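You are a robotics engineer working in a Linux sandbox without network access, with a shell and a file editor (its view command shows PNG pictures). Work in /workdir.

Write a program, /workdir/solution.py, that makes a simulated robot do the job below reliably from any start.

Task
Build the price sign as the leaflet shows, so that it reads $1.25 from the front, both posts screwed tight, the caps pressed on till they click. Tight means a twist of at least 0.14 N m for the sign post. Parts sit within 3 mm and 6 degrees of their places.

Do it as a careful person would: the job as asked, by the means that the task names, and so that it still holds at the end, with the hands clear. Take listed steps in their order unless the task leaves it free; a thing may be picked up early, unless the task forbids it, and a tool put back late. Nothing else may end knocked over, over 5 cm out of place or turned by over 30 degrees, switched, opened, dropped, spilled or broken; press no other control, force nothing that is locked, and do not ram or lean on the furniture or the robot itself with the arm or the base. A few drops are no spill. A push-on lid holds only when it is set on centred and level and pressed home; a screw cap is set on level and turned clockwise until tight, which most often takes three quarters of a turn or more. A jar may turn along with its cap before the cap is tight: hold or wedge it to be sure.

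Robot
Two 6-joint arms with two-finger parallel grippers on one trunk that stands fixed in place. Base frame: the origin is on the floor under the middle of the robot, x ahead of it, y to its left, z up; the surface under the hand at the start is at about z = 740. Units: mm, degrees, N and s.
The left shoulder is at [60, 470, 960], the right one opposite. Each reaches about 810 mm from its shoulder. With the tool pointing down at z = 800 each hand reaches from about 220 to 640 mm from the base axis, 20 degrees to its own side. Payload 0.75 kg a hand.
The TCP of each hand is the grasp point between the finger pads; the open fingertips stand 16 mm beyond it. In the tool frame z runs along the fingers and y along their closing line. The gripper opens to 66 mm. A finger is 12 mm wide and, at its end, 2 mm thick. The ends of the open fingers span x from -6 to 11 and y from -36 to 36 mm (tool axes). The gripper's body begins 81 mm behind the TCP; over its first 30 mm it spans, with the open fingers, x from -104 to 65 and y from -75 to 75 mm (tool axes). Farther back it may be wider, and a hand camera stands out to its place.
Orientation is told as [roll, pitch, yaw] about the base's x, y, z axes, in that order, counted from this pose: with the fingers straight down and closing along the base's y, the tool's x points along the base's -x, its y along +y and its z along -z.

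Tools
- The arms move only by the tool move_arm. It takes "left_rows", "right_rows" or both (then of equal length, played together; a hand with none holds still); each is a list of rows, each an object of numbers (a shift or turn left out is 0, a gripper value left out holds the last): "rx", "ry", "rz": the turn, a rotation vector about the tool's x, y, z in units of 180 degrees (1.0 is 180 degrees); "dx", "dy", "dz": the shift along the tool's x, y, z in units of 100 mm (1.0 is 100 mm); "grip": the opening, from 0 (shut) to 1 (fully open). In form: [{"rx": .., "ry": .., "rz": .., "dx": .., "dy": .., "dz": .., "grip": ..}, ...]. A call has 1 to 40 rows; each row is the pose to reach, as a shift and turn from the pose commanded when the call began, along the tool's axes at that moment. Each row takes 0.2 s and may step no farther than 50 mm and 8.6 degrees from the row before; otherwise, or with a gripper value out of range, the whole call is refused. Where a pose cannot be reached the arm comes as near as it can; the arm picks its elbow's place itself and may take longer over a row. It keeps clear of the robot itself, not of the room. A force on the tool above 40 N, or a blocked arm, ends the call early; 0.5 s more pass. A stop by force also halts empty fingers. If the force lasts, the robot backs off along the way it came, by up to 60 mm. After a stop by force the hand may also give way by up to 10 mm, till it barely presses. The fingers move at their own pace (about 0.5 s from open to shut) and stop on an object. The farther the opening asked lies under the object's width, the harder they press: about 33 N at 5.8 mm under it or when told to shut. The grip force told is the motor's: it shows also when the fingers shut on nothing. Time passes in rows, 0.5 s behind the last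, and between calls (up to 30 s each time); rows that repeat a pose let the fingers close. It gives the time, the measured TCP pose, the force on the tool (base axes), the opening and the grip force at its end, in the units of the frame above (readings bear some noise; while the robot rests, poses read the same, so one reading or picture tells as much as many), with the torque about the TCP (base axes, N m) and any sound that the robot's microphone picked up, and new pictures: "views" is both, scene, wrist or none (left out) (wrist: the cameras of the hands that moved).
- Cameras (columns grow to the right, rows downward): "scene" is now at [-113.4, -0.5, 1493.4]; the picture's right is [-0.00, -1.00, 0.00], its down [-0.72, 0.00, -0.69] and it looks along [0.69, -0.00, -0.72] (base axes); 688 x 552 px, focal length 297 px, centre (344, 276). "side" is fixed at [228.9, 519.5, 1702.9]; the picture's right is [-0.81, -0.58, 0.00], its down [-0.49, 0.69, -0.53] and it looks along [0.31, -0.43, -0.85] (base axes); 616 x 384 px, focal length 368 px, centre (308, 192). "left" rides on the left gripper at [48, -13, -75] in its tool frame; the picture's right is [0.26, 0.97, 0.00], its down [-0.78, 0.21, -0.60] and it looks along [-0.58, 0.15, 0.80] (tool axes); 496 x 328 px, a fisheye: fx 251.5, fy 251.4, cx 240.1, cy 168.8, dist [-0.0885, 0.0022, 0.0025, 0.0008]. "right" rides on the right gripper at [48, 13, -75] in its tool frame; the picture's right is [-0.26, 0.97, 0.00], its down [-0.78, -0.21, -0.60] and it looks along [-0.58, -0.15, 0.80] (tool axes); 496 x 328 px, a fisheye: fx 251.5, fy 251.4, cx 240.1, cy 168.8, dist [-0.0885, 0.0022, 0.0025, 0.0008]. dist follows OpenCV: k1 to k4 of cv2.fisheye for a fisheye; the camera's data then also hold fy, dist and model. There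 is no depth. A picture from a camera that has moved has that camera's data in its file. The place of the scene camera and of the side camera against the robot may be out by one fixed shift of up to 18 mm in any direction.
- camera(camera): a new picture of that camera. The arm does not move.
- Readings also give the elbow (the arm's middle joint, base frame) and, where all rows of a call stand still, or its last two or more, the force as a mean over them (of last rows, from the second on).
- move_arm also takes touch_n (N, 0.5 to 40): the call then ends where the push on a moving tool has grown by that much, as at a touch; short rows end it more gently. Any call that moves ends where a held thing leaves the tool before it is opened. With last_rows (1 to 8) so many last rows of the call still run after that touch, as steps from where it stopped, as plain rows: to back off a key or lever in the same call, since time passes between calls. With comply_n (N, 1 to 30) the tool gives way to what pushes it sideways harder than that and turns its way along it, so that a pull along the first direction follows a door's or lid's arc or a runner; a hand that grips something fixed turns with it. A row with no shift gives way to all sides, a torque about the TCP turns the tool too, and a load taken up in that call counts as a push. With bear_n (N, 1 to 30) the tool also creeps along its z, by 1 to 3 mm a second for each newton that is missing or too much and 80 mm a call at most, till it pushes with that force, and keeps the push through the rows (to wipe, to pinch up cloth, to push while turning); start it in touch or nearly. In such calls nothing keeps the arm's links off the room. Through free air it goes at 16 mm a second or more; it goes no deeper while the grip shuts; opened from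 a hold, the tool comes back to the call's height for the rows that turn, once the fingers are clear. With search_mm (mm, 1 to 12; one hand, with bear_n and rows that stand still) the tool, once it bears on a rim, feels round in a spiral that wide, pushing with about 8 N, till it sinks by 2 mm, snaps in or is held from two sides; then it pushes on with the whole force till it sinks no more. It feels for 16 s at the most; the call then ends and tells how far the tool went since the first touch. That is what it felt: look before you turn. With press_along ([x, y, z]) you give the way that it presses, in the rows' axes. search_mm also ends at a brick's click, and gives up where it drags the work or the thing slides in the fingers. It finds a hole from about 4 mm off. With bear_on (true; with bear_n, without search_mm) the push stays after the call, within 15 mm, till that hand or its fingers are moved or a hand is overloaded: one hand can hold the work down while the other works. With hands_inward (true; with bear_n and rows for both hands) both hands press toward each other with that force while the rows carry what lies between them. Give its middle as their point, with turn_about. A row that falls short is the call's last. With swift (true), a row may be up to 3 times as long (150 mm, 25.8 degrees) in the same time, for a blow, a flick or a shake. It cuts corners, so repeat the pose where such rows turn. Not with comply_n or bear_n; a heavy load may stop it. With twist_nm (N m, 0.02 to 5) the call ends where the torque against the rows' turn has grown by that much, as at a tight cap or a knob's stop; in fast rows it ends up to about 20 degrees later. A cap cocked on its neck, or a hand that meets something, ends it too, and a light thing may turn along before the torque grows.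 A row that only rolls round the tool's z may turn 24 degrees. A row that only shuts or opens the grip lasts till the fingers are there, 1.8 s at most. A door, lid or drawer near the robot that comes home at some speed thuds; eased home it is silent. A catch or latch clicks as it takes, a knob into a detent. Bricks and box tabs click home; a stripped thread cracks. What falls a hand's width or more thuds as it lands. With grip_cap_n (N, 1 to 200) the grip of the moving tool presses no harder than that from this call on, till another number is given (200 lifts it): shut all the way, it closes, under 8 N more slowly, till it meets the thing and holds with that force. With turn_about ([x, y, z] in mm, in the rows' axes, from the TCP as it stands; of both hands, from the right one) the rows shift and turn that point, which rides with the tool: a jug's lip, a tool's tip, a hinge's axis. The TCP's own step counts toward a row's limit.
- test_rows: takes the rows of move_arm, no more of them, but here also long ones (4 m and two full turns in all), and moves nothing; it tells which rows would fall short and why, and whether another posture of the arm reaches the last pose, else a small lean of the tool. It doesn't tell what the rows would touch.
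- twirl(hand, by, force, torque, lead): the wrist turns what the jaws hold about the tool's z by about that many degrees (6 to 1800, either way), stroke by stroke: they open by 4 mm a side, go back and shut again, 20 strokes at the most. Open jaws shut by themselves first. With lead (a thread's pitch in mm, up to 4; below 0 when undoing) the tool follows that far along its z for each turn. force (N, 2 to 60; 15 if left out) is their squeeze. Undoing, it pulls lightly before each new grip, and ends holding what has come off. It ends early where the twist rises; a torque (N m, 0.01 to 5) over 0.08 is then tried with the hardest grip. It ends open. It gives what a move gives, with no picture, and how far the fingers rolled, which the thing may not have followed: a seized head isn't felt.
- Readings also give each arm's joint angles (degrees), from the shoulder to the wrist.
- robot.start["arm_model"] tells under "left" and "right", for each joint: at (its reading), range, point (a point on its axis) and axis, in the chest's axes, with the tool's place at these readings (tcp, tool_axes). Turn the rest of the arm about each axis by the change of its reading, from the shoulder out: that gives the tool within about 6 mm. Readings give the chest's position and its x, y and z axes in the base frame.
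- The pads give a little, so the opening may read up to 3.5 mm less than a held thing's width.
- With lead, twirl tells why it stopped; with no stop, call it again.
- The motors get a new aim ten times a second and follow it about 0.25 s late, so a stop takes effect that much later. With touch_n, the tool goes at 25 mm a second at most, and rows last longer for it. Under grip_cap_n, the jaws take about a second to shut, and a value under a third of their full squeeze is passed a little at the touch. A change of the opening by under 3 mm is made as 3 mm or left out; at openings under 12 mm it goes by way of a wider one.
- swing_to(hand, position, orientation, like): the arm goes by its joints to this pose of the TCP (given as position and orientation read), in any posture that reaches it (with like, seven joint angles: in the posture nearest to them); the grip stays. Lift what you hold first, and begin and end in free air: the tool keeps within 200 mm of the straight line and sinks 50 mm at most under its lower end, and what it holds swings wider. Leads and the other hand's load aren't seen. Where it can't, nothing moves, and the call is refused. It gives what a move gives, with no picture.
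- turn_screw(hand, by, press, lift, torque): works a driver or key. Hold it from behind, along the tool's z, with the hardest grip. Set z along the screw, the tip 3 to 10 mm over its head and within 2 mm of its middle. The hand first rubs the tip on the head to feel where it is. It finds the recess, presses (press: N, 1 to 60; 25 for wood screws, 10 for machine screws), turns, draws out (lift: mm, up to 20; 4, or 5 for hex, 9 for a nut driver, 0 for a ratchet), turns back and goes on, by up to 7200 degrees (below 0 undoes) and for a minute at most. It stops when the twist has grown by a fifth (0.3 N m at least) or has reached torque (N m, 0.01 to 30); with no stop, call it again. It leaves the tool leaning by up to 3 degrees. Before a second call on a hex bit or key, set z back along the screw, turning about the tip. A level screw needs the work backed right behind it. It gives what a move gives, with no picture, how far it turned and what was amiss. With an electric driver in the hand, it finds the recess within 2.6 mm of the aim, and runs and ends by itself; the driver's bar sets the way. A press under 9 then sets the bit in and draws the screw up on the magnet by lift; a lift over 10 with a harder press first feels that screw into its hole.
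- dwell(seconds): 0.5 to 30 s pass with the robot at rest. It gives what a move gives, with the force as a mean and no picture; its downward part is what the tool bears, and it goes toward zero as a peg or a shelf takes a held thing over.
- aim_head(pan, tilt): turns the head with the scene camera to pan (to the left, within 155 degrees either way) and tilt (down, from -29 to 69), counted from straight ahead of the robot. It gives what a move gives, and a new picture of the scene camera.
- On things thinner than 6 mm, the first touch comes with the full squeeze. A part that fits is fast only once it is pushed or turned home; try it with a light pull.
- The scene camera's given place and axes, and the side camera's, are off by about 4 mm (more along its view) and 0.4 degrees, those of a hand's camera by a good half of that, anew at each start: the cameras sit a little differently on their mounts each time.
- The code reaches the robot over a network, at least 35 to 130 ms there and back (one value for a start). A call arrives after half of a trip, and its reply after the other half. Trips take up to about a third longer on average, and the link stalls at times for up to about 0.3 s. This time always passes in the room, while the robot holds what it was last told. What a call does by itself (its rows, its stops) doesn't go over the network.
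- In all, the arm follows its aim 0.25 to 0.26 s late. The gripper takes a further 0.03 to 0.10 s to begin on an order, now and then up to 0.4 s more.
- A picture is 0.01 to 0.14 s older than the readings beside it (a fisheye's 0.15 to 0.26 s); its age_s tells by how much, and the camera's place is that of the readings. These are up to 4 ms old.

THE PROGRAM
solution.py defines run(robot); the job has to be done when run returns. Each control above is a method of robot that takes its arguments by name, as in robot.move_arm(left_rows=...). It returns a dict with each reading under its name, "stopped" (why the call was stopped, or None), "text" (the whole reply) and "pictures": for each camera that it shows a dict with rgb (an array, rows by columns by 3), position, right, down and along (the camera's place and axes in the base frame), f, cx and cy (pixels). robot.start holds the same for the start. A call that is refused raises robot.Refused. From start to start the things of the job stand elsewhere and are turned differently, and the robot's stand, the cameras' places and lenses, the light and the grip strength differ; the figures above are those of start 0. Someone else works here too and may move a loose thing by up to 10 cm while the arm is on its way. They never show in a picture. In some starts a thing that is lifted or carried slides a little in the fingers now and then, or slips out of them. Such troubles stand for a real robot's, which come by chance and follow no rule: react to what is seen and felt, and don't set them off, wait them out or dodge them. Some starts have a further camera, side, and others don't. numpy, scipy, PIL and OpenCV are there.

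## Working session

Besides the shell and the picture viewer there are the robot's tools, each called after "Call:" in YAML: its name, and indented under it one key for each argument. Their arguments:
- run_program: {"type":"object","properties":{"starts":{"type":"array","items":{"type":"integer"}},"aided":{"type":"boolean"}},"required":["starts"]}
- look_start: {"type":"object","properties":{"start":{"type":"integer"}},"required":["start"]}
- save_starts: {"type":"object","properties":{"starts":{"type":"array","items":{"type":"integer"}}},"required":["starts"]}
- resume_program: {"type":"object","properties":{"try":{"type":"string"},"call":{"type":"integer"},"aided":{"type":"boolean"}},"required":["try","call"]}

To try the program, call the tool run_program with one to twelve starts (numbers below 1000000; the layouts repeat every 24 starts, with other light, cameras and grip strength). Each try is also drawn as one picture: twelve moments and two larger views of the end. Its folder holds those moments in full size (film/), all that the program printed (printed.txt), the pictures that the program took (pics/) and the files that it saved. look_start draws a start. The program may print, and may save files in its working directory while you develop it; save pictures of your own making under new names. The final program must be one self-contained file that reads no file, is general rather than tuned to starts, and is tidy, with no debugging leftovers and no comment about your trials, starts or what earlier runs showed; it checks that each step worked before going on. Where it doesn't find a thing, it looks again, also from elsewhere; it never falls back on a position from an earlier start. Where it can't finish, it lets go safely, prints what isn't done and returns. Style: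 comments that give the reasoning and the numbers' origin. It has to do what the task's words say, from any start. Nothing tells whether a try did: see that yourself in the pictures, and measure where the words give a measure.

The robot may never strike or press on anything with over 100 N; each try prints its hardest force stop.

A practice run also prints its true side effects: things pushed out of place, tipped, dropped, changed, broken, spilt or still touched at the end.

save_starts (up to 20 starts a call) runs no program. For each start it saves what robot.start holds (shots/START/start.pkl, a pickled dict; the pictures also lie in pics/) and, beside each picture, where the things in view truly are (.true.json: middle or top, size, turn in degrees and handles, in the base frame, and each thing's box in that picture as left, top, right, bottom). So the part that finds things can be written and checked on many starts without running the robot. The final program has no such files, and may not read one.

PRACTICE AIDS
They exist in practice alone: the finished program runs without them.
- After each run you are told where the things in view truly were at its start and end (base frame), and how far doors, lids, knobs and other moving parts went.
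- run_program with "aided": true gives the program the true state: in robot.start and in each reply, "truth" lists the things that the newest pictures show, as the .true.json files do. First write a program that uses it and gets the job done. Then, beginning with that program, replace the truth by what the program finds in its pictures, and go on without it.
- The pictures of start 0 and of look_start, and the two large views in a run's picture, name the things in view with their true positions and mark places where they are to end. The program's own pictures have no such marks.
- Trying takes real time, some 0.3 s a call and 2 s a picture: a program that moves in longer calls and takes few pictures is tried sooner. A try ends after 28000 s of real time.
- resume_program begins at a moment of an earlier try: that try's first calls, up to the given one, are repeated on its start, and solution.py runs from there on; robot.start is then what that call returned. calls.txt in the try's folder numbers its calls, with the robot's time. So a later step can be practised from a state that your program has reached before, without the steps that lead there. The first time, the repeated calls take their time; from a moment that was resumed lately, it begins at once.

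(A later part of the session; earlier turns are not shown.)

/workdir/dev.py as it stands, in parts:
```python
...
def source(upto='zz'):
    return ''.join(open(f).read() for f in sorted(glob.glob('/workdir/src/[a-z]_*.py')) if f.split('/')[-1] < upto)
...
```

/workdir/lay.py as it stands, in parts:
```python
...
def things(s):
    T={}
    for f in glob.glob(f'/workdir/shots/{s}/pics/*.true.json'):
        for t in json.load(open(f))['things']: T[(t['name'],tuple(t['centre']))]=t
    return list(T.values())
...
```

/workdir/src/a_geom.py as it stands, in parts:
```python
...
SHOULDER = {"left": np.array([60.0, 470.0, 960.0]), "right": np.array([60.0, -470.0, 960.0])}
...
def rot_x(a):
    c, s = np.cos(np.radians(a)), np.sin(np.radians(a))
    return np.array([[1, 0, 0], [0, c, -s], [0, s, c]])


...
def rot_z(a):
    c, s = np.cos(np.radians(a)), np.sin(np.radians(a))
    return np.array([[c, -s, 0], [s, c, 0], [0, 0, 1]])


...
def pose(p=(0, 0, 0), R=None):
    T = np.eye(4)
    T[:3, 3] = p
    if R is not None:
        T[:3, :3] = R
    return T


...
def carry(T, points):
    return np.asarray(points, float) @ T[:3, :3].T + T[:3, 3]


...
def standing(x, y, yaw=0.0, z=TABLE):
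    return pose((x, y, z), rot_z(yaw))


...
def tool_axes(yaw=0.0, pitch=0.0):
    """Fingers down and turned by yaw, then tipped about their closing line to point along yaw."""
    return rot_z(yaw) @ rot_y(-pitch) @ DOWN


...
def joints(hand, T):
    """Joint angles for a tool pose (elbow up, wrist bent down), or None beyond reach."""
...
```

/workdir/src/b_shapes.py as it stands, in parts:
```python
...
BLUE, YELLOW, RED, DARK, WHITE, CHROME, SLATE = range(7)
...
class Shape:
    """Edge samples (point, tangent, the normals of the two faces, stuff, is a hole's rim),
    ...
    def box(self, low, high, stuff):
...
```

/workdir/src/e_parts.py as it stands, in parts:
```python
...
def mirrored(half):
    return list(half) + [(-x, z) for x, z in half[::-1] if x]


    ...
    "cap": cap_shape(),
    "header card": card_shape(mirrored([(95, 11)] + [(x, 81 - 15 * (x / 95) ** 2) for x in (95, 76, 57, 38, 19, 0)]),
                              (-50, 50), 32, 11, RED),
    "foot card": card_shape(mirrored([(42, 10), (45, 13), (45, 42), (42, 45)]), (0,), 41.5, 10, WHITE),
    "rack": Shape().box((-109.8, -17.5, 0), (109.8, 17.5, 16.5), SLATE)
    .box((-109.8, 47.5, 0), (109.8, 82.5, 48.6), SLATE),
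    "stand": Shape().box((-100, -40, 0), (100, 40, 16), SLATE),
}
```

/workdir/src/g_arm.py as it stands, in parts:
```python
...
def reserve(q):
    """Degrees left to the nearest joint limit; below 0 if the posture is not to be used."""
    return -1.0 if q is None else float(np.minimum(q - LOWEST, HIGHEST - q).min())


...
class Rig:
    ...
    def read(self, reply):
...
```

```bash
cd /workdir && cat src/rec.py exlib.py mk.py dev.py refine.py tile.py zoom.py lay.py
```

```text
# ---- development only ----
import pickle, zlib, time, traceback, os, base64, sys
np.set_printoptions(precision=2, suppress=True, linewidth=220)
LOG = open('log.txt', 'w')
def log(*a):
    print(*a, file=LOG); LOG.flush()
class Recorder:
    def __init__(s, robot, n=0):
        s._r = robot; s.start = robot.start; s.Refused = robot.Refused; s.log = [('start', {}, robot.start)]; s.n = n; s.clock = 0; s.truth = {}
    def __getattr__(s, name):
        f = getattr(s._r, name)
        def g(**kw):
            s.n += 1
            r = f(**kw); s.log.append((name, kw, r)); s.clock = r.get('clock', s.clock)
            opts = {k: v for k, v in kw.items() if not k.endswith('_rows') and k not in ('like', 'position', 'orientation', 'seconds', 'camera')}
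            if r.get('stopped') or (opts and name not in ('swing_to', 'aim_head')):
                known = ('clock', 'left_', 'right_', 'chest', 'head pan', 'truth')
                h = kw.get('hand', 'left' if 'left_rows' in kw else 'right')
                log(f'  #{s.n} t={s.clock} {name} {opts} -> p{r.get(h + "_position")} o{r.get(h + "_orientation")} F{r.get(h + "_contact_force")} T{r.get(h + "_torque")} w{r.get(h + "_grip_width")} |', ' / '.join(l for l in r['text'].split('\n') if not l.startswith(known))[:600])
            elif 'sound' in r.get('text', '') or 'heard' in r.get('text', ''):
                log(f'  #{s.n} SOUND', [l for l in r['text'].split('\n') if 'sound' in l or 'heard' in l])
            return r
        return g
    def note(s, tag, data): s.log.append(('note', tag, data))
    def save(s):
        open('log.pkz', 'wb').write(zlib.compress(pickle.dumps(s.log), 1))
def dev_draw(view, outlines, scale=2, gamma=0.7):
    im = (255 * (view.rgb[..., ::-1] / 255) ** gamma).astype(np.uint8)
    im = cv2.resize(im, None, fx=scale, fy=scale, interpolation=cv2.INTER_CUBIC)
    for o, good in outlines:
        if not len(o.pixels): continue
        ok = (o.weights * (np.abs(o.offsets) < 1.0)).max(1) > 0.15
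        for p, g in zip(o.pixels, ok):
            cv2.circle(im, tuple(np.round(((p + .5) * scale - .5) * 16).astype(int)), 11, ((0, 255, 0) if g else (255, 0, 255)) if good else (255, 255, 0), -1, cv2.LINE_AA, 4)
    return im[::-1, ::-1] if view.dist is not None else im
def dev_state(job):
    return dict(arms={h: (a.q.copy(), a.opening, a.pose.copy(), a.camera.pose.copy()) for h, a in job.arms.items()}, bodies=[(b.kind, b.pose.copy(), b.lost) for b in job.bodies])
def dev_patch():
    fit0, study0 = Belief.fit, Room.study
    DR = []
    def fit(self, view, camera, body, *a, **k):
        self.outline = None; self.surprise = 0; before = inverse(camera.pose) @ body.pose
        share = fit0(self, view, camera, body, *a, **k)
        if share is not None: DR.append((body, share, self.outline, self.surprise, length(gap(before, inverse(camera.pose) @ body.pose)[:3])))
        return share
    def study(self, view, camera, *a, **k):
        DR.clear(); t = time.process_time(); out = study0(self, view, camera, *a, **k); r = self.robot
        name = getattr(camera.parent, 'hand', 'scene'); n = getattr(view, 'n', r.n)
        log(f'  look #{n} {name} {time.process_time() - t:.1f}s:', ', '.join(f'{b.kind} {s:.2f}/{len(o.pixels)} s{u:.1f} d{d:.1f}' for b, s, o, u, d in DR))
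        os.makedirs('dbg', exist_ok=True); cv2.imwrite(f'dbg/{n:04d}_{name}.jpg', dev_draw(view, [(o, s >= 0.45) for b, s, o, u, d in DR]))
        r.note('look', (n, name, dev_state(self)))
        return out
    picture0 = Room.picture
    def picture(self, arm):
        v = picture0(self, arm); v.n = self.robot.n; return v
    Belief.fit, Room.study, Room.picture = fit, study, picture
def dev_dump(job, tag):
    r = job.robot; job.robot = None; reply = job.reply; job.reply = {k: v for k, v in reply.items() if k != 'pictures'}
    shapes = [b.shape for b in job.bodies]; job.belief.outline = None
    for b in job.bodies: b.shape = None
    import io
    class P(pickle.Pickler):
        def reducer_override(self, o):
            if type(o).__name__ in ('Body', 'Arm', 'Belief') : return (dict, (), None, None, iter([('__class__', type(o).__name__)] + list(o.__dict__.items())))
            return NotImplemented
    f = io.BytesIO(); P(f).dump(dict(job.__dict__)); os.makedirs('ck', exist_ok=True)
    open(f'ck/{r.n:04d}_{tag.replace(" ", "_")}.pkl', 'wb').write(f.getvalue())
    for b, s in zip(job.bodies, shapes): b.shape = s
    job.robot, job.reply = r, reply; log(f'== checkpoint {tag} at call {r.n} t={r.clock}')
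def dev_load(cls, robot, blob):
    seen = {}
    def build(o):
        if id(o) in seen: return seen[id(o)]
        if isinstance(o, dict) and '__class__' in o:
            new = seen[id(o)] = object.__new__(globals()[o['__class__']])
            new.__dict__.update({k: build(v) for k, v in o.items() if k != '__class__'})
            if o['__class__'] == 'Body': new.shape = SHAPES.get(new.kind)
            return new
        if isinstance(o, dict): return {build(k): build(v) for k, v in o.items()}
        if isinstance(o, (list, tuple, set)): return type(o)(build(v) for v in o)
        return o
    raw = pickle.loads(blob); job = object.__new__(cls); job.__dict__.update(build(raw)); job.robot = robot
    return job
RESUME = None
KINDS = {'sign base': 'base', 'sign post': 'post', 'post cap': 'cap', 'tile rail': 'tile rail', 'grooved rail': 'grooved rail'}
def ex_init(r):
    R = Room(r); rng = np.random.default_rng(1)
    for a in R.arms.values(): R.swing(a, REST[a.hand])
    for a in R.arms.values(): R.calibrate_camera(a)
    r.aim_head(pan=0, tilt=48); tr = r.camera(camera='scene')['truth']
    for t in tr:
        x, y, _ = t['centre']; n = t['name']
        if n in KINDS: R.add(KINDS[n], standing(x + rng.normal() * 3, y + rng.normal() * 3, t['yaw']), sigmas((5, 5, 0), (0, 0, 2 if n[-1] in 'el' else 0)))
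        if n == 'five tile':
            rack = R.add('rack', standing(588, y - 78, -90), sigmas((5, 5, 0), (0, 0, 1)))
            for p, w in RACK_PLACES.items(): R.add('tile' if w > 30 else 'point tile', pose(p), sigmas((.4, .3, .2), (1, .4, .5)), rack)
        if n == 'red header card':
            st = R.add('stand', standing(638, y, -90), sigmas((5, 5, 0), (0, 0, 1)))
            R.add('header card', pose((0, 22, 5)), sigmas((2, 2, 1), (1.5, .4, .5)), st); R.add('foot card', pose((0, -22, 5)), sigmas((2, 2, 1), (1.5, .4, .5)), st)
    return R
def show(R, tag=''):
    log(tag, '; '.join(f'{b.kind} {b.pose[:3, 3].round(1)} {yaw_of(b.pose):.1f}' for b in R.bodies if b.kind in ('base', 'post', 'cap', 'tile rail', 'grooved rail')))
def werr(A, B): return np.r_[B[:3, 3] - A[:3, 3], turn_of(B[:3, :3] @ A[:3, :3].T)]
def servo(R, arm, goal, tol=0.6, tries=5):
    for i in range(tries):
        e = werr(goal(), arm.pose); log('    servo', e)
        if length(e[:2]) < tol and abs(e[2]) < 2 and length(e[3:]) < 0.6: return
        R.slide(arm, goal(), 40)
    log('    servo end', werr(goal(), arm.pose))
def ex_take(R, arm, body, grip, wide, back=45, lift=30, axis=None):
    goal = lambda: body.pose @ grip
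    pre = lambda: goal() @ pose((0, 0, -back))
    R.travel(arm, pre(), opening=66); R.look(arm); R.slide(arm, pre(), 60); R.look(arm)
    R.slide(arm, goal(), 50, opening=wide); servo(R, arm, goal, 0.8, 3)
    R.grip(arm, 0); log('  gripped', arm.opening, R.reply[arm.hand + '_grasp_force'])
    R.belief.attach(body, arm, sigmas(0.8, 1.0)); arm.held = body
    R.slide(arm, shifted(arm.pose, UP * lift), 50); R.look(arm); log('  in hand', gap(inverse(grip), body.place), np.sqrt(np.diag(R.belief.doubt(body, arm))))
def main(body):
    def run(robot):
        dev_patch(); r = Recorder(robot, RESUME[0] if RESUME else 0); R = None
        try:
            R = dev_load(Room, r, RESUME[1]) if RESUME else ex_init(r)
            body(R, r)
        except Exception: log(traceback.format_exc())
        r.save()
    return run
def tr(r, cam='right', names=('sign post', 'sign base')):
    t = r.camera(camera=cam)['truth']; log('   TRUTH', [(x['name'], x['centre'], x['yaw'], x['tilt']) for x in t if x['name'] in names and x['centre'][0] < 450])
def roll(R, arm, by, step=20, **kw):
    n = int(np.ceil(abs(by) / step)); C = arm.command; q0 = arm.q[5]
    s = R.play(arm, [C @ pose(R=rot_z(by * (i + 1) / n)) for i in range(n)], **kw)
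    log('   rolled %.1f %.1f' % (q0, arm.q[5]), arm.pose[:3, 3], 'lag %.2f' % gap(forward(arm.hand, arm.q), arm.command)[5], 'T', R.reply[arm.hand + '_torque'], 'w', arm.opening, s is not None); return s
# mk.py script.py [checkpoint.pkl]: development solution.py
import sys, base64, zlib
from dev import source
s = source() + open('/workdir/src/rec.py').read()
if len(sys.argv) > 2:
    s += "RESUME = (%d, zlib.decompress(base64.b64decode(%r)))\n" % (int(sys.argv[2].split('/')[-1][:4]), base64.b64encode(zlib.compress(open(sys.argv[2], 'rb').read())))
s += open(sys.argv[1]).read()
open('/workdir/solution.py', 'w').write(s); compile(s, 'solution.py', 'exec'); print(len(s))
import pickle, zlib, glob, sys, json, time
import numpy as np
np.set_printoptions(precision=2, suppress=True, linewidth=200)
def source(upto='zz'):
    return ''.join(open(f).read() for f in sorted(glob.glob('/workdir/src/[a-z]_*.py')) if f.split('/')[-1] < upto)
def loadlog(d):
    return pickle.loads(zlib.decompress(open(d + '/log.pkz', 'rb').read()))
def draw(view, outlines, scale=2, gamma=0.7, crop=None):
    import cv2
    im = (255 * (view.rgb[..., ::-1] / 255) ** gamma).astype(np.uint8)
    im[~view.usable] = (im[~view.usable] * 0.6 + np.array([40, 0, 40])).astype(np.uint8)
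    im = cv2.resize(im, None, fx=scale, fy=scale, interpolation=cv2.INTER_CUBIC)
    for o in outlines:
        ok = (o.weights * (np.abs(o.offsets) < 1.0)).max(1) > 0.15 if hasattr(o, 'weights') and len(o.pixels) else np.ones(len(o.pixels), bool)
        for p, g in zip(o.pixels, ok):
            cv2.circle(im, tuple(np.round(((p + .5) * scale - .5) * 16).astype(int)), 12, (0, 255, 0) if g else (255, 0, 255), -1, cv2.LINE_AA, 4)
    if crop is not None:
        x, y, w, h = crop; im = im[int(y * scale):int((y + h) * scale), int(x * scale):int((x + w) * scale)]
    return im
def sheet(ims, cols, out='/workdir/v/a.png'):
    import cv2
    H = max(i.shape[0] for i in ims); W = max(i.shape[1] for i in ims)
    ims = [cv2.copyMakeBorder(i, 0, H - i.shape[0], 0, W - i.shape[1], 0) for i in ims]
    while len(ims) % cols: ims.append(np.zeros_like(ims[0]))
    cv2.imwrite(out, np.vstack([np.hstack(ims[i:i + cols]) for i in range(0, len(ims), cols)]))
from dev import *; exec(source())
from scipy.spatial import cKDTree
def looks(run):
    "(n, hand, view, state) for each look of a run"
    L=loadlog('runs/'+run); pics={}; out=[]; last={}
    for c,kw,r in L:
        if c=='camera': last.setdefault(kw['camera'],[]).append(r['pictures'][kw['camera']])
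        if c=='note' and kw=='look':
            n,h,st=r
            if h in HANDS:
                V=View(last[h][-1]); q,w,T,C=st['arms'][h]; mask_fingers(V,inverse(T)@C,w); out.append((n,h,V,st))
    return out
def refine(make,g,names,items,sched=((14,4),(10,3),(8,2),(5,1.5),(4,1),(3,.8),(3,.7),(3,.7)),pri=(3,1.5),step=3.0):
    "items: [view, place in camera, hiders in camera]"
    g=dict(g)
    for reach,sig in sched:
        S=make(g); SP={k:make({**g,k:g[k]+0.1}) for k in names}; m=len(names); n=m+6*len(items)
        H=np.diag(np.r_[np.full(m,1/step**2),np.tile(1/sigmas(*pri)**2,len(items))]); b=np.zeros(n); OO=[]; tot=[]
        for v,(V,pl,hid) in enumerate(items):
            o=Outline(V,S,pl,hid).search(reach); OO.append(o)
            if not len(o.pixels): continue
            like=edge_likelihood(o.offsets,o.weights,np.zeros(len(o.pixels)),sig); sh=like/(CLUTTER+like.sum(1,keepdims=True)); wt=sh.sum(1)/max(sig,.9)**2; e=(sh*o.offsets).sum(1)/np.maximum(sh.sum(1),1e-6)
            eye=inverse(pl)[:3,3]; f0=S.seen_from(eye); mine=f0[cKDTree(f0[:,:3]).query(o.points)[1]]; key=lambda f:np.c_[f[:,:3],3*np.abs(f[:,3:6]),2*f[:,6:9]]; J=[]
            for k in names:
                f1=SP[k].seen_from(eye); d=f1[cKDTree(key(f1)).query(key(mine))[1],:3]-o.points; d-=mine[:,3:6]*np.sum(d*mine[:,3:6],1)[:,None]; d[length(d)>0.2]=0; J.append(np.sum(d*o.slope[:,:3],1)/0.1)
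            J=np.c_[np.array(J).T,o.slope]; ix=np.r_[0:m,m+6*v:m+6*v+6]; H[np.ix_(ix,ix)]+=(J*wt[:,None]).T@J; b[ix]+=J.T@(wt*e); tot.append(np.c_[sh.sum(1),e])
        d=np.linalg.solve(H,b)
        for j,k in enumerate(names): g[k]+=d[j]
        for v,it in enumerate(items): it[1]=it[1]@nudge(d[m+6*v:m+6*v+6])
    t=np.vstack(tot); sd=np.sqrt(np.diag(np.linalg.inv(H)))
    print('rms %.2f found %.2f'%(np.sqrt((t[:,0]*t[:,1]**2).sum()/t[:,0].sum()),t[:,0].mean()),{k:'%.2f+-%.2f'%(g[k],sd[j]) for j,k in enumerate(names)})
    return g,OO
def merge(parts):
    S=Shape()
    for s,T in parts:
        R=T[:3,:3]; e=s.edges.copy(); e[:,:3]=carry(T,e[:,:3])
        for i in (3,6,9): e[:,i:i+3]=e[:,i:i+3]@R.T
        S.edges=np.vstack([S.edges,e]); r=s.rounds.copy(); r[:,[0,1,3]]+=T[:3,3]; S.rounds=np.vstack([S.rounds,r])
        S.hulls+=[np.c_[h[:,:3]@R.T,h[:,3]-h[:,:3]@R.T@T[:3,3]] for h in s.hulls]; S.drums+=[(x+T[0,3],y+T[1,3],r,a+T[2,3],b+T[2,3]) for x,y,r,a,b in s.drums]
    return S
import sys, cv2, numpy as np
# usage: tile.py out cols scale rot files...
out, cols, sc, rot = sys.argv[1], int(sys.argv[2]), float(sys.argv[3]), int(sys.argv[4])
ims=[]
for f in sys.argv[5:]:
    im=cv2.imread(f)
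    if rot: im=im[::-1,::-1].copy()
    im=cv2.resize(im,None,fx=sc,fy=sc,interpolation=cv2.INTER_CUBIC if sc>1 else cv2.INTER_AREA)
    cv2.putText(im,f.split('/')[-1][:-4],(3,14),0,0.5,(0,255,0),1)
    ims.append(im)
H=max(i.shape[0] for i in ims);W=max(i.shape[1] for i in ims)
ims=[cv2.copyMakeBorder(i,0,H-i.shape[0],0,W-i.shape[1],0) for i in ims]
while len(ims)%cols: ims.append(np.zeros_like(ims[0]))
cv2.imwrite(out,np.vstack([np.hstack(ims[i:i+cols]) for i in range(0,len(ims),cols)]))
import sys, cv2, numpy as np
# zoom.py out scale gamma file:x0,y0,w,h ...  (unrotated pixel coords, with ticks)
out, sc, gam = sys.argv[1], int(sys.argv[2]), float(sys.argv[3]); ims=[]
for a in sys.argv[4:]:
    f,b=a.split(':'); x0,y0,w,h=map(int,b.split(','))
    im=cv2.imread(f)[y0:y0+h,x0:x0+w]; im=(255*(im/255.)**gam).astype(np.uint8)
    im=cv2.resize(im,None,fx=sc,fy=sc,interpolation=cv2.INTER_CUBIC)
    st=10 if sc>=5 else 20
    for x in range(-(-x0//st)*st,x0+w,st):
        X=int((x-x0+.5)*sc); cv2.line(im,(X,0),(X,6),(0,255,0)); cv2.putText(im,str(x),(X-12,17),0,0.35,(0,255,0))
    for y in range(-(-y0//st)*st,y0+h,st):
        Y=int((y-y0+.5)*sc); cv2.line(im,(0,Y),(6,Y),(0,255,0)); cv2.putText(im,str(y),(8,Y+4),0,0.35,(0,255,0))
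    ims.append(im)
H=max(i.shape[0] for i in ims)
cv2.imwrite(out,np.hstack([cv2.copyMakeBorder(i,0,H-i.shape[0],0,4,0) for i in ims]))
from dev import *; import cv2
def things(s):
    T={}
    for f in glob.glob(f'/workdir/shots/{s}/pics/*.true.json'):
        for t in json.load(open(f))['things']: T[(t['name'],tuple(t['centre']))]=t
    return list(T.values())
if __name__=='__main__':
  ims=[]; k=0.3
  for s in range(24):
    im=np.full((190,350,3),255,np.uint8); P=lambda x,y:(int((600-y)*k),int((780-x)*k))
    for y in (470,-470): cv2.circle(im,P(60,y),int(585*k),(200,200,200),1)
    def rect(x,y,a,b,yaw,c,th=-1):
        u=np.array([np.cos(np.radians(yaw)),np.sin(np.radians(yaw))]); v=np.array([-u[1],u[0]])
        pts=np.array([P(*(np.array([x,y])+i*u*a/2+j*v*b/2)) for i,j in((1,1),(1,-1),(-1,-1),(-1,1))])
        cv2.fillPoly(im,[pts],c) if th<0 else cv2.polylines(im,[pts],True,c,1); cv2.polylines(im,[pts],True,c,1); return v
    rect(335,90,264,95,-90,(0,200,0),1)
    for t in things(s):
        n=t['name']; c={'sign base':(220,120,40),'tile rail':(0,0,0),'grooved rail':(90,90,90),'sign post':(160,0,160),'post cap':(0,0,255)}.get(n,(0,190,220) if 'tile' in n else (120,120,255) if 'card' in n else (190,190,190))
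        x,y=t['centre'][:2]; v=rect(x,y,*t['size'][:2],t['yaw'],c)
        if n=='sign base': cv2.circle(im,P(*(np.array([x,y])-32*v)),3,(255,255,255),-1)
    cv2.putText(im,str(s),(3,14),0,0.5,(0,0,0)); cv2.rectangle(im,(0,0),(349,189),(0,0,0)); ims.append(im)
  sheet(ims,4)
```

```bash
cd /workdir && ls start0/pics shots/5 shots/5/pics && cat shots/5/pics/*scene.true.json | head -c 2500; echo; cat ex2.py ex3.py t9.py; python lay.py
```

```text
shots/5:
pics
start.pkl

shots/5/pics:
000_left.json
000_left.png
000_left.true.json
000_right.json
000_right.png
000_right.true.json
000_scene.json
000_scene.png
000_scene.true.json
000_side.json
000_side.png
000_side.true.json

start0/pics:
000_left.json
000_left.png
000_right.json
000_right.png
000_scene.json
000_scene.png
000_side.json
000_side.png
{"time_s": 0.0, "things": [{"name": "sign base", "centre": [355.0, 120.0, 755.0], "size": [264.0, 95.0, 30.0], "yaw": 75.0, "tilt": 0, "foot_top_z": [740.0, 770.0], "box": [250, 292, 364, 352]}, {"name": "tile rail", "centre": [473.0, -227.0, 750.0], "size": [248.0, 24.0, 20.0], "yaw": -96.0, "tilt": 0, "foot_top_z": [740.0, 760.0], "box": [395, 277, 492, 297]}, {"name": "five tile", "centre": [588.0, -162.0, 780.0], "size": [36.0, 6.0, 72.0], "yaw": -90.0, "tilt": 0, "foot_top_z": [744.0, 816.0], "box": [408, 237, 424, 254]}, {"name": "dollar tile", "centre": [588.0, -266.0, 780.0], "size": [36.0, 6.0, 72.0], "yaw": -90.0, "tilt": 0, "foot_top_z": [744.0, 816.0], "box": [445, 238, 463, 255]}, {"name": "point tile", "centre": [588.0, -318.0, 780.0], "size": [20.0, 6.0, 72.0], "yaw": -90.0, "tilt": 0, "foot_top_z": [744.0, 816.0], "box": [466, 239, 479, 256]}, {"name": "two tile", "centre": [653.0, -188.0, 812.0], "size": [36.0, 6.0, 72.0], "yaw": -90.0, "tilt": 0, "foot_top_z": [776.0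, 848.0], "box": [417, 213, 433, 231]}, {"name": "one tile", "centre": [653.0, -292.0, 812.0], "size": [36.0, 6.0, 72.0], "yaw": -90.0, "tilt": 0, "foot_top_z": [776.0, 848.0], "box": [453, 214, 471, 232]}, {"name": "grooved rail", "centre": [355.0, -162.0, 751.0], "size": [248.0, 24.0, 22.0], "yaw": -58.0, "tilt": 0, "foot_top_z": [740.0, 762.0], "box": [379, 298, 464, 351]}, {"name": "red header card", "centre": [660.0, 320.0, 786.0], "size": [190.0, 4.0, 81.0], "yaw": -90.0, "tilt": 0, "foot_top_z": [745.0, 826.0], "box": [237, 220, 273, 234]}, {"name": "white foot card", "centre": [616.0, 320.0, 767.0], "size": [90.0, 4.0, 45.0], "yaw": -90.0, "tilt": 0, "foot_top_z": [745.0, 790.0], "box": [241, 234, 264, 244]}, {"name": "sign post", "centre": [508.0, 223.0, 813.0], "size": [26.0, 26.0, 146.0], "yaw": 93.0, "tilt": 0, "foot_top_z": [740.0, 886.0], "box": [266, 235, 281, 278]}, {"name": "sign post", "centre": [382.0, 321.0, 813.0], "size": [26.0, 26.0, 146.0], "yaw": 122.0, "tilt": 0, "foot_top_z": [740.0, 886.0], "box": [212, 272, 235, 315]}, {"name": "post cap", "centre": [449.0, 377.0, 751.0], "size": [20.0, 20.0, 22.0], "yaw": -173.0, "tilt": 0, "foot_top_z": [740.0, 762.0], "box": [210, 283, 218, 293]}, {"name": "post cap", "centre": [558.0, 440.0, 751.0], "size": [20.0, 20.0, 22.0], "yaw": 121.0, "tilt": 0, "foot_top_z": [740.0, 762.0], "box": [199, 253, 208, 262]}, {"name": "divider", "centre": [513.0, -635.0, 773.0], "size": [112.0, 4.0, 58.0], "yaw": 0.0, "tilt": 
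exec_marker = 0
def body(R, r):
    L, Rt = R.left, R.right
    for p, yaw, pitch in (((330, 250, 1020), -30, 0), ((480, 340, 930), 0, 10), ((470, 420, 900), -25, 30), ((470, 260, 880), 25, 35), ((380, 180, 990), -70, 0)):
        R.travel(L, pose(p, tool_axes(yaw, pitch))); R.look(L); show(R)
    base = R.all('base')[0]; post = min(R.all('post'), key=lambda b: b.pose[0, 3])
    g = inverse(post.pose) @ pose(post.pose[:3, 3] + UP * 95, tool_axes(-60))
    ex_take(R, L, post, g, 40, back=75, lift=45)
    side = max((-1, 1), key=lambda s: carry(base.pose, (s * STUD_X, STUD_Y, 0))[1])
    def over(h):
        def goal():
            T = pose((0, 0, 0), tool_axes(-90)); P = T @ post.place; ax = np.cross(P[:3, 2], UP); T = pose((0, 0, 0), turn(np.degrees(ax))) @ T
            return shifted(T, carry(base.pose, (side * STUD_X, STUD_Y, h)) - (T @ post.place)[:3, 3])
        return goal
    R.travel(L, over(45)()); R.travel(Rt, pose((300, 20, 850), tool_axes(62, 60))); R.look(L, Rt); show(R)
    R.slide(L, over(33)(), 40); R.look(L, Rt); log('doubt', np.sqrt(np.diag(R.belief.doubt(post, base)))); servo(R, L, over(33)); dev_dump(R, 'over stud')
    for h in (28, 23, 18, 13):
        R.slide(L, over(h)(), 20, touch_n=12); log('down', h, gap(base.pose @ pose((side * STUD_X, STUD_Y, 0)), post.pose)[:3], R.reply['left_contact_force'])
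    R.look(L, Rt); dev_dump(R, 'down')
    R.play(L, [L.command] * 5, bear_n=8, search_mm=4); log('search', gap(base.pose @ pose((side * STUD_X, STUD_Y, 0)), post.pose)[:3])
    R.look(L, Rt); dev_dump(R, 'searched')
    R.call('twirl', hand='left', by=720, force=30, torque=0.2, lead=1.5); L.held = None; R.belief.attach(post, None, sigmas(3, 1)); R.look(L, Rt); show(R)
run = main(body)
def body(R, r):
    L, Rt = R.left, R.right; base = R.all('base')[0]; post = L.held
    for b in R.all('stand', 'header card', 'foot card'): b.lost = True
    R.slide(L, L.pose, 20)
    stud = lambda: carry(base.pose, (-STUD_X, STUD_Y, 0))
    G = lambda h: pose(stud() + UP * (BASE_TOP + 22.5 + h), tool_axes(62, 25) ) @ pose((-4, 0, 0))
    R.travel(Rt, G(30), opening=40); R.look(Rt); R.slide(Rt, G(0)); servo(R, Rt, lambda: G(0), 1, 2); R.grip(Rt, 0); log('stud', Rt.opening)
    roll(R, L, L.q[5] + 165)
    R.belief.attach(post, base, sigmas(1, 1)); L.held = None
    for k in range(5):
        R.grip(L, 24); roll(R, L, L.q[5] - 160, 23.5)
        R.belief.loosen(base, sigmas((1, 1, 0), (0, 0, .5))); R.belief.loosen(post, sigmas((0, 0, 1), 0)); R.look(L)
        goal = lambda: pose(post.pose[:3, 3] + UP * 92, tool_axes(yaw_of(L.pose) + 180)) @ pose((-1, 0, 0))
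        servo(R, L, goal, 0.8, 3); log('post on base', post.place[:3, 3], 'in hand', gap(L.pose, post.pose)[:3]); R.grip(L, 0)
        if k < 4: roll(R, L, L.q[5] + 165, twist_nm=0.15); tr(r, 'left')
    dev_dump(R, 'four')
    for k in range(14):
        roll(R, L, 12, 12)
        if k % 2: tr(r, 'left')
        if L.opening < 10: break
run = main(body)
from refine import *
def make(g):
    class A: pass
    a=A(); a.__dict__.update(g)
    hd=card_shape(mirrored([(95,a.ht)]+[(x,81-a.arch*(x/95)**2-a.a4*((x/95)**4-(x/95)**2)) for x in (95,76,57,38,19,0)]),(-50,50),a.hw,a.ht,RED)
    ft=card_shape(mirrored([(45-a.fc,a.ft),(45,a.ft+a.fc),(45,45-a.fc),(45-a.fc,45)]),(0,),a.fw,a.ft,WHITE)
    st=Shape().box((-a.l,-a.w0,0),(a.l,a.w1,a.h),SLATE)
    return merge([(st,pose()),(hd,pose((0,22,a.hz),rot_x(a.hl))),(ft,pose((0,-22,a.fz),rot_x(a.fl)))])
g=dict(ht=11,arch=15,a4=0,hw=32,fc=3,ft=10,fw=41.5,l=90,w0=40,w1=36,h=16,hz=5,fz=5,hl=0,fl=0)
items=[]
import bundle as B
for tag,h,L,cmd,pic in pickle.load(open('runs/004_start5/log.pkl','rb')):
    if h=='left':
        res=pickle.load(open('bundle.pkl','rb'))[2]; m=[r for r in res if r[0]==5 and r[2]['clock']==L['clock']]
        V=View(pic); mask_fingers(V,B.mount(5,h),L['left_grip_width']); a=Arm('left'); a.errors[:6]=[-.54,.21,-.77,1.44,.21,-1.02]; a.errors[24:27]=[-4.2,2.5,.9]
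        C=a.pose_at(joints(h,read_pose(L,h)))@B.mount(5,h); items.append([V,inverse(C)@standing(638,320,-90),[]])
items=[it for it in items if len(Outline(it[0],make(g),it[1]).pixels)>170 and length(it[1][:3,3])<380]; print(len(items))
g,OO=refine(make,g,['l','w0','w1','h','arch'],items)
g,OO=refine(make,g,[k for k in g if k not in('hl','fl')],items,sched=((5,1.5),(4,1),(3,.8),(3,.7),(3,.7)))
o=np.argsort([-len(o.pixels) for o in OO]); sheet([draw(items[i][0],[OO[i]],2)[::-1,::-1][100:,200:950] for i in o[:4]],2)
```

View /workdir/v/a.png

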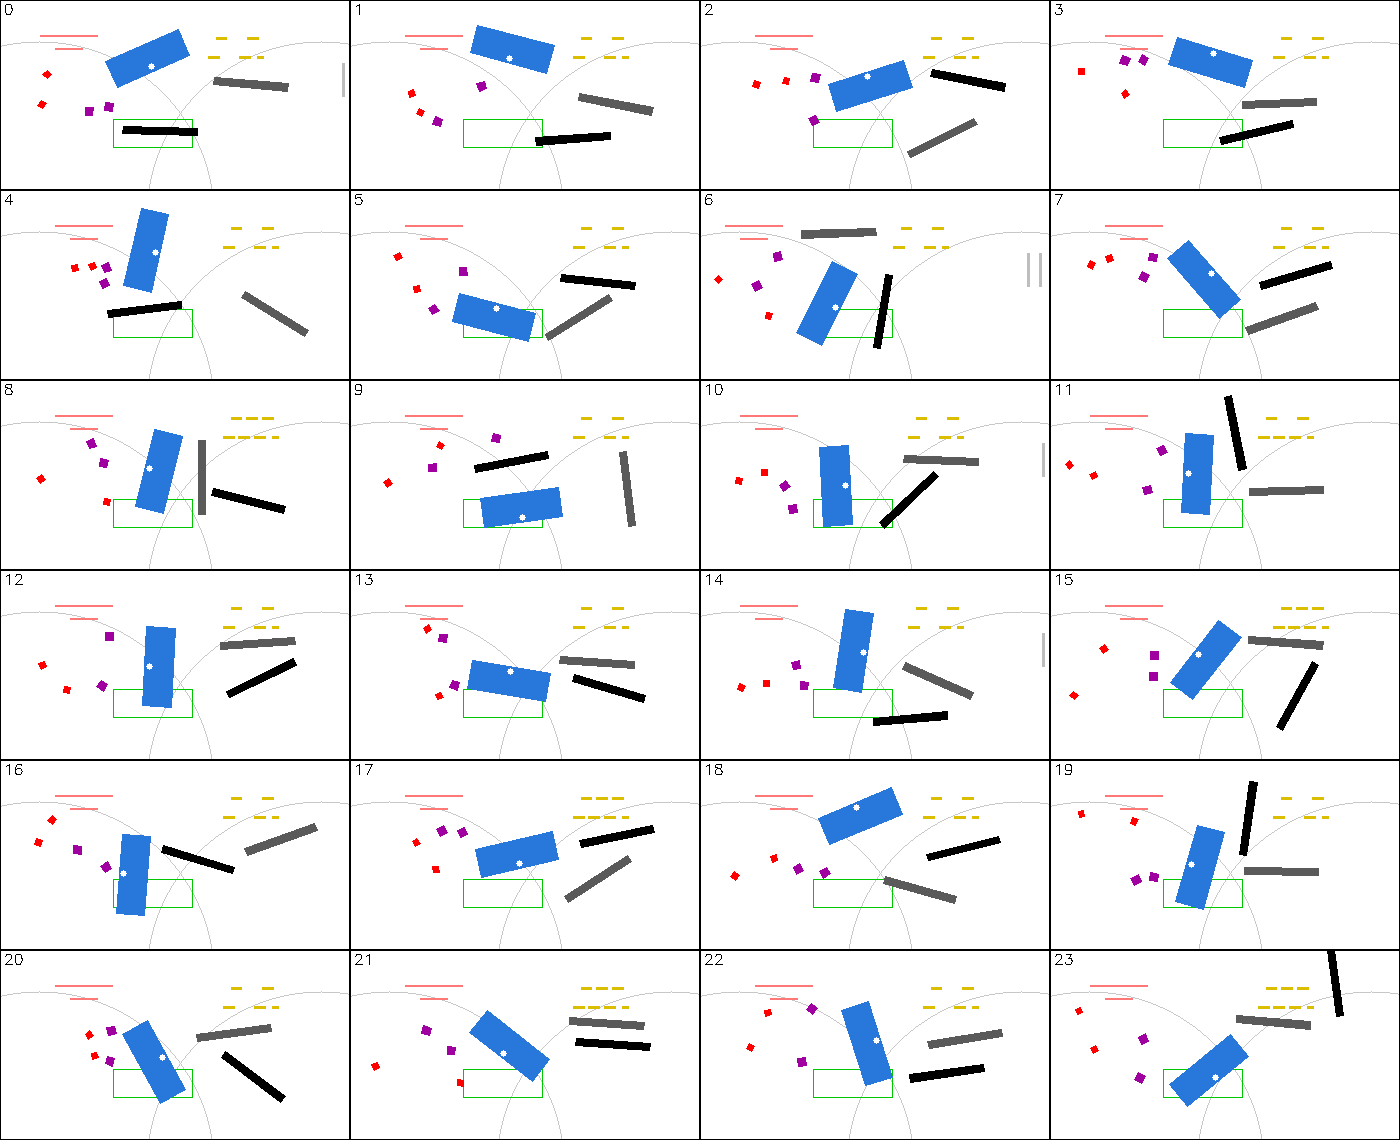

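View /workdir/start0/pics/000_scene.png

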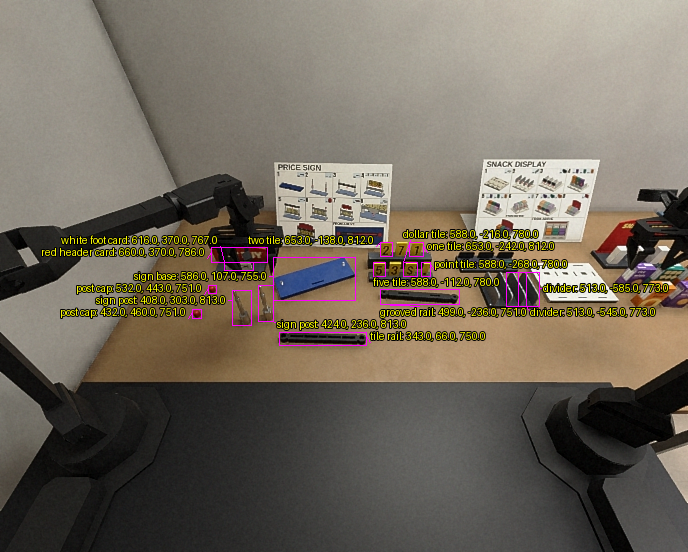

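```bash
cd /workdir && python - <<'E'
import re
s=open('src/e_parts.py').read()
s=s.replace('"stand": Shape().box((-100, -40, 0), (100, 40, 16), SLATE)','"stand": Shape().box((-85.4, -37, 0), (85.4, 37, 14.7), SLATE)')
s=s.replace('81 - 15 * (x / 95) ** 2','81 - 14 * (x / 95) ** 2').replace('(-50, 50), 32, 11, RED','(-50, 50), 31.5, 11, RED')
s=s.replace('mirrored([(42, 10), (45, 13), (45, 42), (42, 45)]), (0,), 41.5, 10, WHITE','mirrored([(42.2, 11), (45, 13.8), (45, 42.2), (42.2, 45)]), (0,), 41, 11, WHITE')
open('src/e_parts.py','w').write(s)
E
cat > t10.py <<'E'
from dev import *; exec(source())
def ok(h,T): return reserve(joints(h,T))
def anyroll(h,p,yaw,pitch=0): return max(ok(h,pose(p,tool_axes(yaw,pitch))),ok(h,pose(p,tool_axes(yaw,pitch)@rot_z(180))))
for yaw in (-90,-75,-60,-45,-30,-15,0,15):
    print('yaw',yaw, ' y=-20..260')
    for x in range(440,299,-20):
        row=''
        for y in range(260,-21,-20):
            B=standing(x,y,yaw); c=lambda *p:carry(B,p)
            a=min(anyroll('left',c(s*112,7.5,z),yaw) for s in(-1,1) for z in (110,140))
            b=min(max(ok('right',pose(c(sx,7.5,z),tool_axes(yaw+90,p))) for p in (45,52)) for sx in(-74,74) for z in(135,165))
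            d=min(anyroll('left',c(0,7.5,235),yaw),max(ok('left',pose(c(0,-45,60),rot_z(yaw)@rot_x(22)@tool_axes(k))) for k in(0,180)))
            e=min(c(i*132,j*47.5,0)[0] for i in(-1,1) for j in(-1,1))
            row+=' %s'%('L' if a<0 else 'R' if b<0 else 'C' if d<0 else 'D' if e<215 else str(int(min(a,b,d,27)//3)))
        print('  ',x,row)
E
python t10.py
```

```text
yaw -90  y=-20..260
   440  R R R R R R R L L L L L L L L
   420  R R R R R R R L L L L L L L L
   400  R R R R R R R R L L L L L L L
   380  R R R R R R R R R L L L L L L
   360  R R R R R R R R R R L L L L L
   340  R R R R R R R R R R L L L L L
   320  R R R R R R R R R R R L L L L
   300  R R R R R R R R R R R L L L L
yaw -75  y=-20..260
   440  R R R R R R L L L L L L L L L
   420  R R R R R R L L L L L L L L L
   400  R R R R R R R L L L L L L L L
   380  R R R R R R R R L L L L L L L
   360  R R R R R R R R R L L L L L L
   340  R R R R R R R R R 0 L L L L L
   320  R R R R R R R R R 1 L L L L L
   300  R R R R R R R R R 1 1 L L L L
yaw -60  y=-20..260
   440  R R R R R L L L L L L L L L L
   420  R R R R R R L L L L L L L L L
   400  R R R R R R R L L L L L L L L
   380  R R R R R R R R L L L L L L L
   360  R R R R R R R 0 0 L L L L L L
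   340  R R R R R R R 1 3 L L L L L L
   320  R R R R R R R D D D L L L L L
   300  R R R R R R R D D D D L L L L
yaw -45  y=-20..260
   440  R R R R L L L L L L L L L L L
   420  R R R R R R L L L L L L L L L
   400  R R R R R R 1 L L L L L L L L
   380  R R R R R R 2 1 L L L L L L L
   360  R R R R R 0 2 1 0 L L L L L L
   340  R R R R R D D D D L L L L L L
   320  R R R R R D D D D R L L L L L
   300  R R R R R D D D D R R L L L L
yaw -30  y=-20..260
   440  R R R R R L L L L L L L L L L
   420  R R R R R 1 L L L L L L L L L
   400  R R R R 1 2 2 L L L L L L L L
   380  R R R R 1 2 3 2 L L L L L L L
   360  R R R R 2 3 2 1 0 L L L L L L
   340  R R R D D D D D R R L L L L L
   320  R R R D D D D D R R R L L L L
   300  R R R D D D D R R R R R L L L
yaw -15  y=-20..260
   440  R R R R R L L L L L L L L L L
   420  R R R R R R 0 L L L L L L L L
   400  R R R R R 0 2 1 L L L L L L L
   380  R R R R R 2 2 1 0 L L L L L L
   360  R R R R 1 3 2 0 0 R L L L L L
   340  R R R D D D D D R R R L L L L
   320  R R R D D D D R R R R R L L L
   300  R R D D D D D R R R R R R L L
yaw 0  y=-20..260
   440  R R R R R R R L L L L L L L L
   420  R R R R R R R R L L L L L L L
   400  R R R R R R R R 0 L L L L L L
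   380  R R R R R R R 1 1 C L L L L L
   360  R R R R R R 1 3 2 0 C L L L L
   340  R R R R R D D D D D C C L L L
   320  R R R R R D D D D D D C C L L
   300  R R R R D D D D D D D C C C L
yaw 15  y=-20..260
   440  R R R R R R R R L L L L L L L
   420  R R R R R R R R R R L L L L L
   400  R R R R R R R R R R R L L L L
   380  R R R R R R R R R R C C L L L
   360  R R R R R R R R R C C C C L L
   340  R R R R R R R R D D C C C C L
   320  R R R R R R R D D D C C C C C
   300  R R R R R R R D D D D C C C C
```

```bash
cd /workdir && cat > t10.py <<'E'
from dev import *; exec(source())
B=standing(370,135,-30); c=lambda *p:carry(B,p); yaw=-30
for sx in(-74,74):
  for z in (135,165):
    for p in (35,45,55): print(sx,z,p,joints('right',pose(c(sx,7.5,z),tool_axes(yaw+90,p))))
for s in (-1,1):
  for z in (110,140,180): print(s,z,joints('left',pose(c(s*112,7.5,z),tool_axes(yaw))))
print(joints('left',pose(c(0,7.5,235),tool_axes(yaw))),joints('left',pose(c(0,-45,60),rot_z(yaw)@rot_x(22)@tool_axes(0))))
print('rack')
for fy in (-62,-112,-162):
  for n,x,y,z in (('5',588,fy,807),('$',588,fy-104,807),('2',653,fy-26,839),('1',653,fy-130,839)):
    print(fy,n,[ (p,None if (q:=joints('right',pose((x,y,z),tool_axes(0,p))@pose((-3,0,-8)))) is None else q[[2,3,4]].round().tolist(), None if (q:=joints('right',pose((x,y,z+22),tool_axes(0,p))@pose((-3,0,-8)))) is None else q[[2,4]].round().tolist()) for p in (35,45,55,65)])
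E
python t10.py
```

```text
-74 135 35 [70.7  56.97 39.71 -8.1  49.07 14.12]
-74 135 45 [ 71.21  50.43  56.8  -16.3   29.31  22.28]
-74 135 55 [ 71.68  47.82  67.36 -43.01  14.06  48.9 ]
-74 165 35 [70.7  56.03 35.78 -7.57 53.89 13.28]
-74 165 45 [ 71.21  48.33  54.9  -14.55  33.17  20.23]
-74 165 55 [ 71.68  45.13  66.35 -34.62  16.96  40.2 ]
74 135 35 [56.   53.87 45.74  3.21 45.5  -5.53]
74 135 45 [55.81 48.24 61.05  6.79 25.95 -9.07]
74 135 55 [ 55.63  45.93  71.07  24.01   8.83 -26.27]
74 165 35 [56.   52.55 42.51  2.99 50.05 -5.2 ]
74 165 45 [55.81 46.02 59.28  5.95 29.91 -8.13]
74 165 55 [ 55.63  43.16  70.1   16.99  12.34 -19.13]
-1 110 [ 51.5   11.46 118.43  -0.    50.11  21.5 ]
-1 140 [ 51.5    7.93 116.39  -0.    55.69  21.5 ]
-1 180 [ 51.5    4.01 112.8   -0.    63.19  21.5 ]
1 110 [43.11 50.01 51.   -0.   78.99 13.11]
1 140 [43.11 48.63 47.82 -0.   83.54 13.11]
1 180 [43.11 47.94 41.48 -0.   90.58 13.11]
[46.32 19.86 79.17 -0.   80.97 16.32] [ 60.32  42.84  78.08 -19.92  71.68  38.74]
rack
-62 5 [(35, [45.0, -31.0, 53.0], [44.0, 55.0]), (45, [56.0, -48.0, 44.0], [56.0, 45.0]), (55, [63.0, -69.0, 41.0], [64.0, 42.0]), (65, [67.0, -89.0, 44.0], [68.0, 44.0])]
-62 $ [(35, [76.0, -36.0, 36.0], [76.0, 38.0]), (45, [84.0, -62.0, 30.0], [83.0, 31.0]), (55, [89.0, -91.0, 32.0], [89.0, 32.0]), (65, [92.0, -111.0, 40.0], [93.0, 39.0])]
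-62 2 [(35, None, None), (45, [38.0, -38.0, 49.0], [37.0, 51.0]), (55, [50.0, -59.0, 40.0], [50.0, 41.0]), (65, [57.0, -82.0, 39.0], [57.0, 39.0])]
-62 1 [(35, [59.0, -25.0, 43.0], [58.0, 45.0]), (45, [70.0, -46.0, 31.0], [69.0, 33.0]), (55, [77.0, -77.0, 27.0], [77.0, 28.0]), (65, [82.0, -106.0, 32.0], [83.0, 32.0])]
-112 5 [(35, [63.0, -33.0, 43.0], [62.0, 45.0]), (45, [71.0, -55.0, 36.0], [71.0, 38.0]), (55, [77.0, -79.0, 36.0], [77.0, 37.0]), (65, [81.0, -99.0, 42.0], [81.0, 41.0])]
-112 $ [(35, [85.0, -38.0, 29.0], [85.0, 32.0]), (45, [93.0, -71.0, 24.0], [92.0, 26.0]), (55, [98.0, -103.0, 29.0], [98.0, 29.0]), (65, [101.0, -122.0, 40.0], [102.0, 38.0])]
-112 2 [(35, [43.0, -25.0, 52.0], [41.0, 55.0]), (45, [57.0, -42.0, 39.0], [56.0, 41.0]), (55, [66.0, -67.0, 33.0], [65.0, 34.0]), (65, [71.0, -94.0, 35.0], [71.0, 35.0])]
-112 1 [(35, [69.0, -25.0, 37.0], [68.0, 39.0]), (45, [79.0, -49.0, 25.0], [78.0, 27.0]), (55, [86.0, -88.0, 23.0], [86.0, 23.0]), (65, [91.0, -119.0, 30.0], [91.0, 29.0])]
-162 5 [(35, [75.0, -36.0, 36.0], [75.0, 38.0]), (45, [83.0, -62.0, 30.0], [83.0, 32.0]), (55, [88.0, -90.0, 32.0], [88.0, 32.0]), (65, [91.0, -110.0, 40.0], [92.0, 40.0])]
-162 $ [(35, [93.0, -39.0, 24.0], [92.0, 26.0]), (45, [100.0, -81.0, 20.0], [100.0, 20.0]), (55, [105.0, -117.0, 27.0], [105.0, 26.0]), (65, [108.0, -133.0, 40.0], [109.0, 38.0])]
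-162 2 [(35, [58.0, -25.0, 43.0], [57.0, 46.0]), (45, [69.0, -45.0, 32.0], [68.0, 34.0]), (55, [77.0, -76.0, 28.0], [77.0, 28.0]), (65, [82.0, -105.0, 32.0], [82.0, 32.0])]
-162 1 [(35, [76.0, -23.0, 32.0], [75.0, 34.0]), (45, [85.0, -51.0, 20.0], [85.0, 22.0]), (55, [92.0, -101.0, 19.0], [92.0, 18.0]), (65, [97.0, -132.0, 29.0], [97.0, 27.0])]
```

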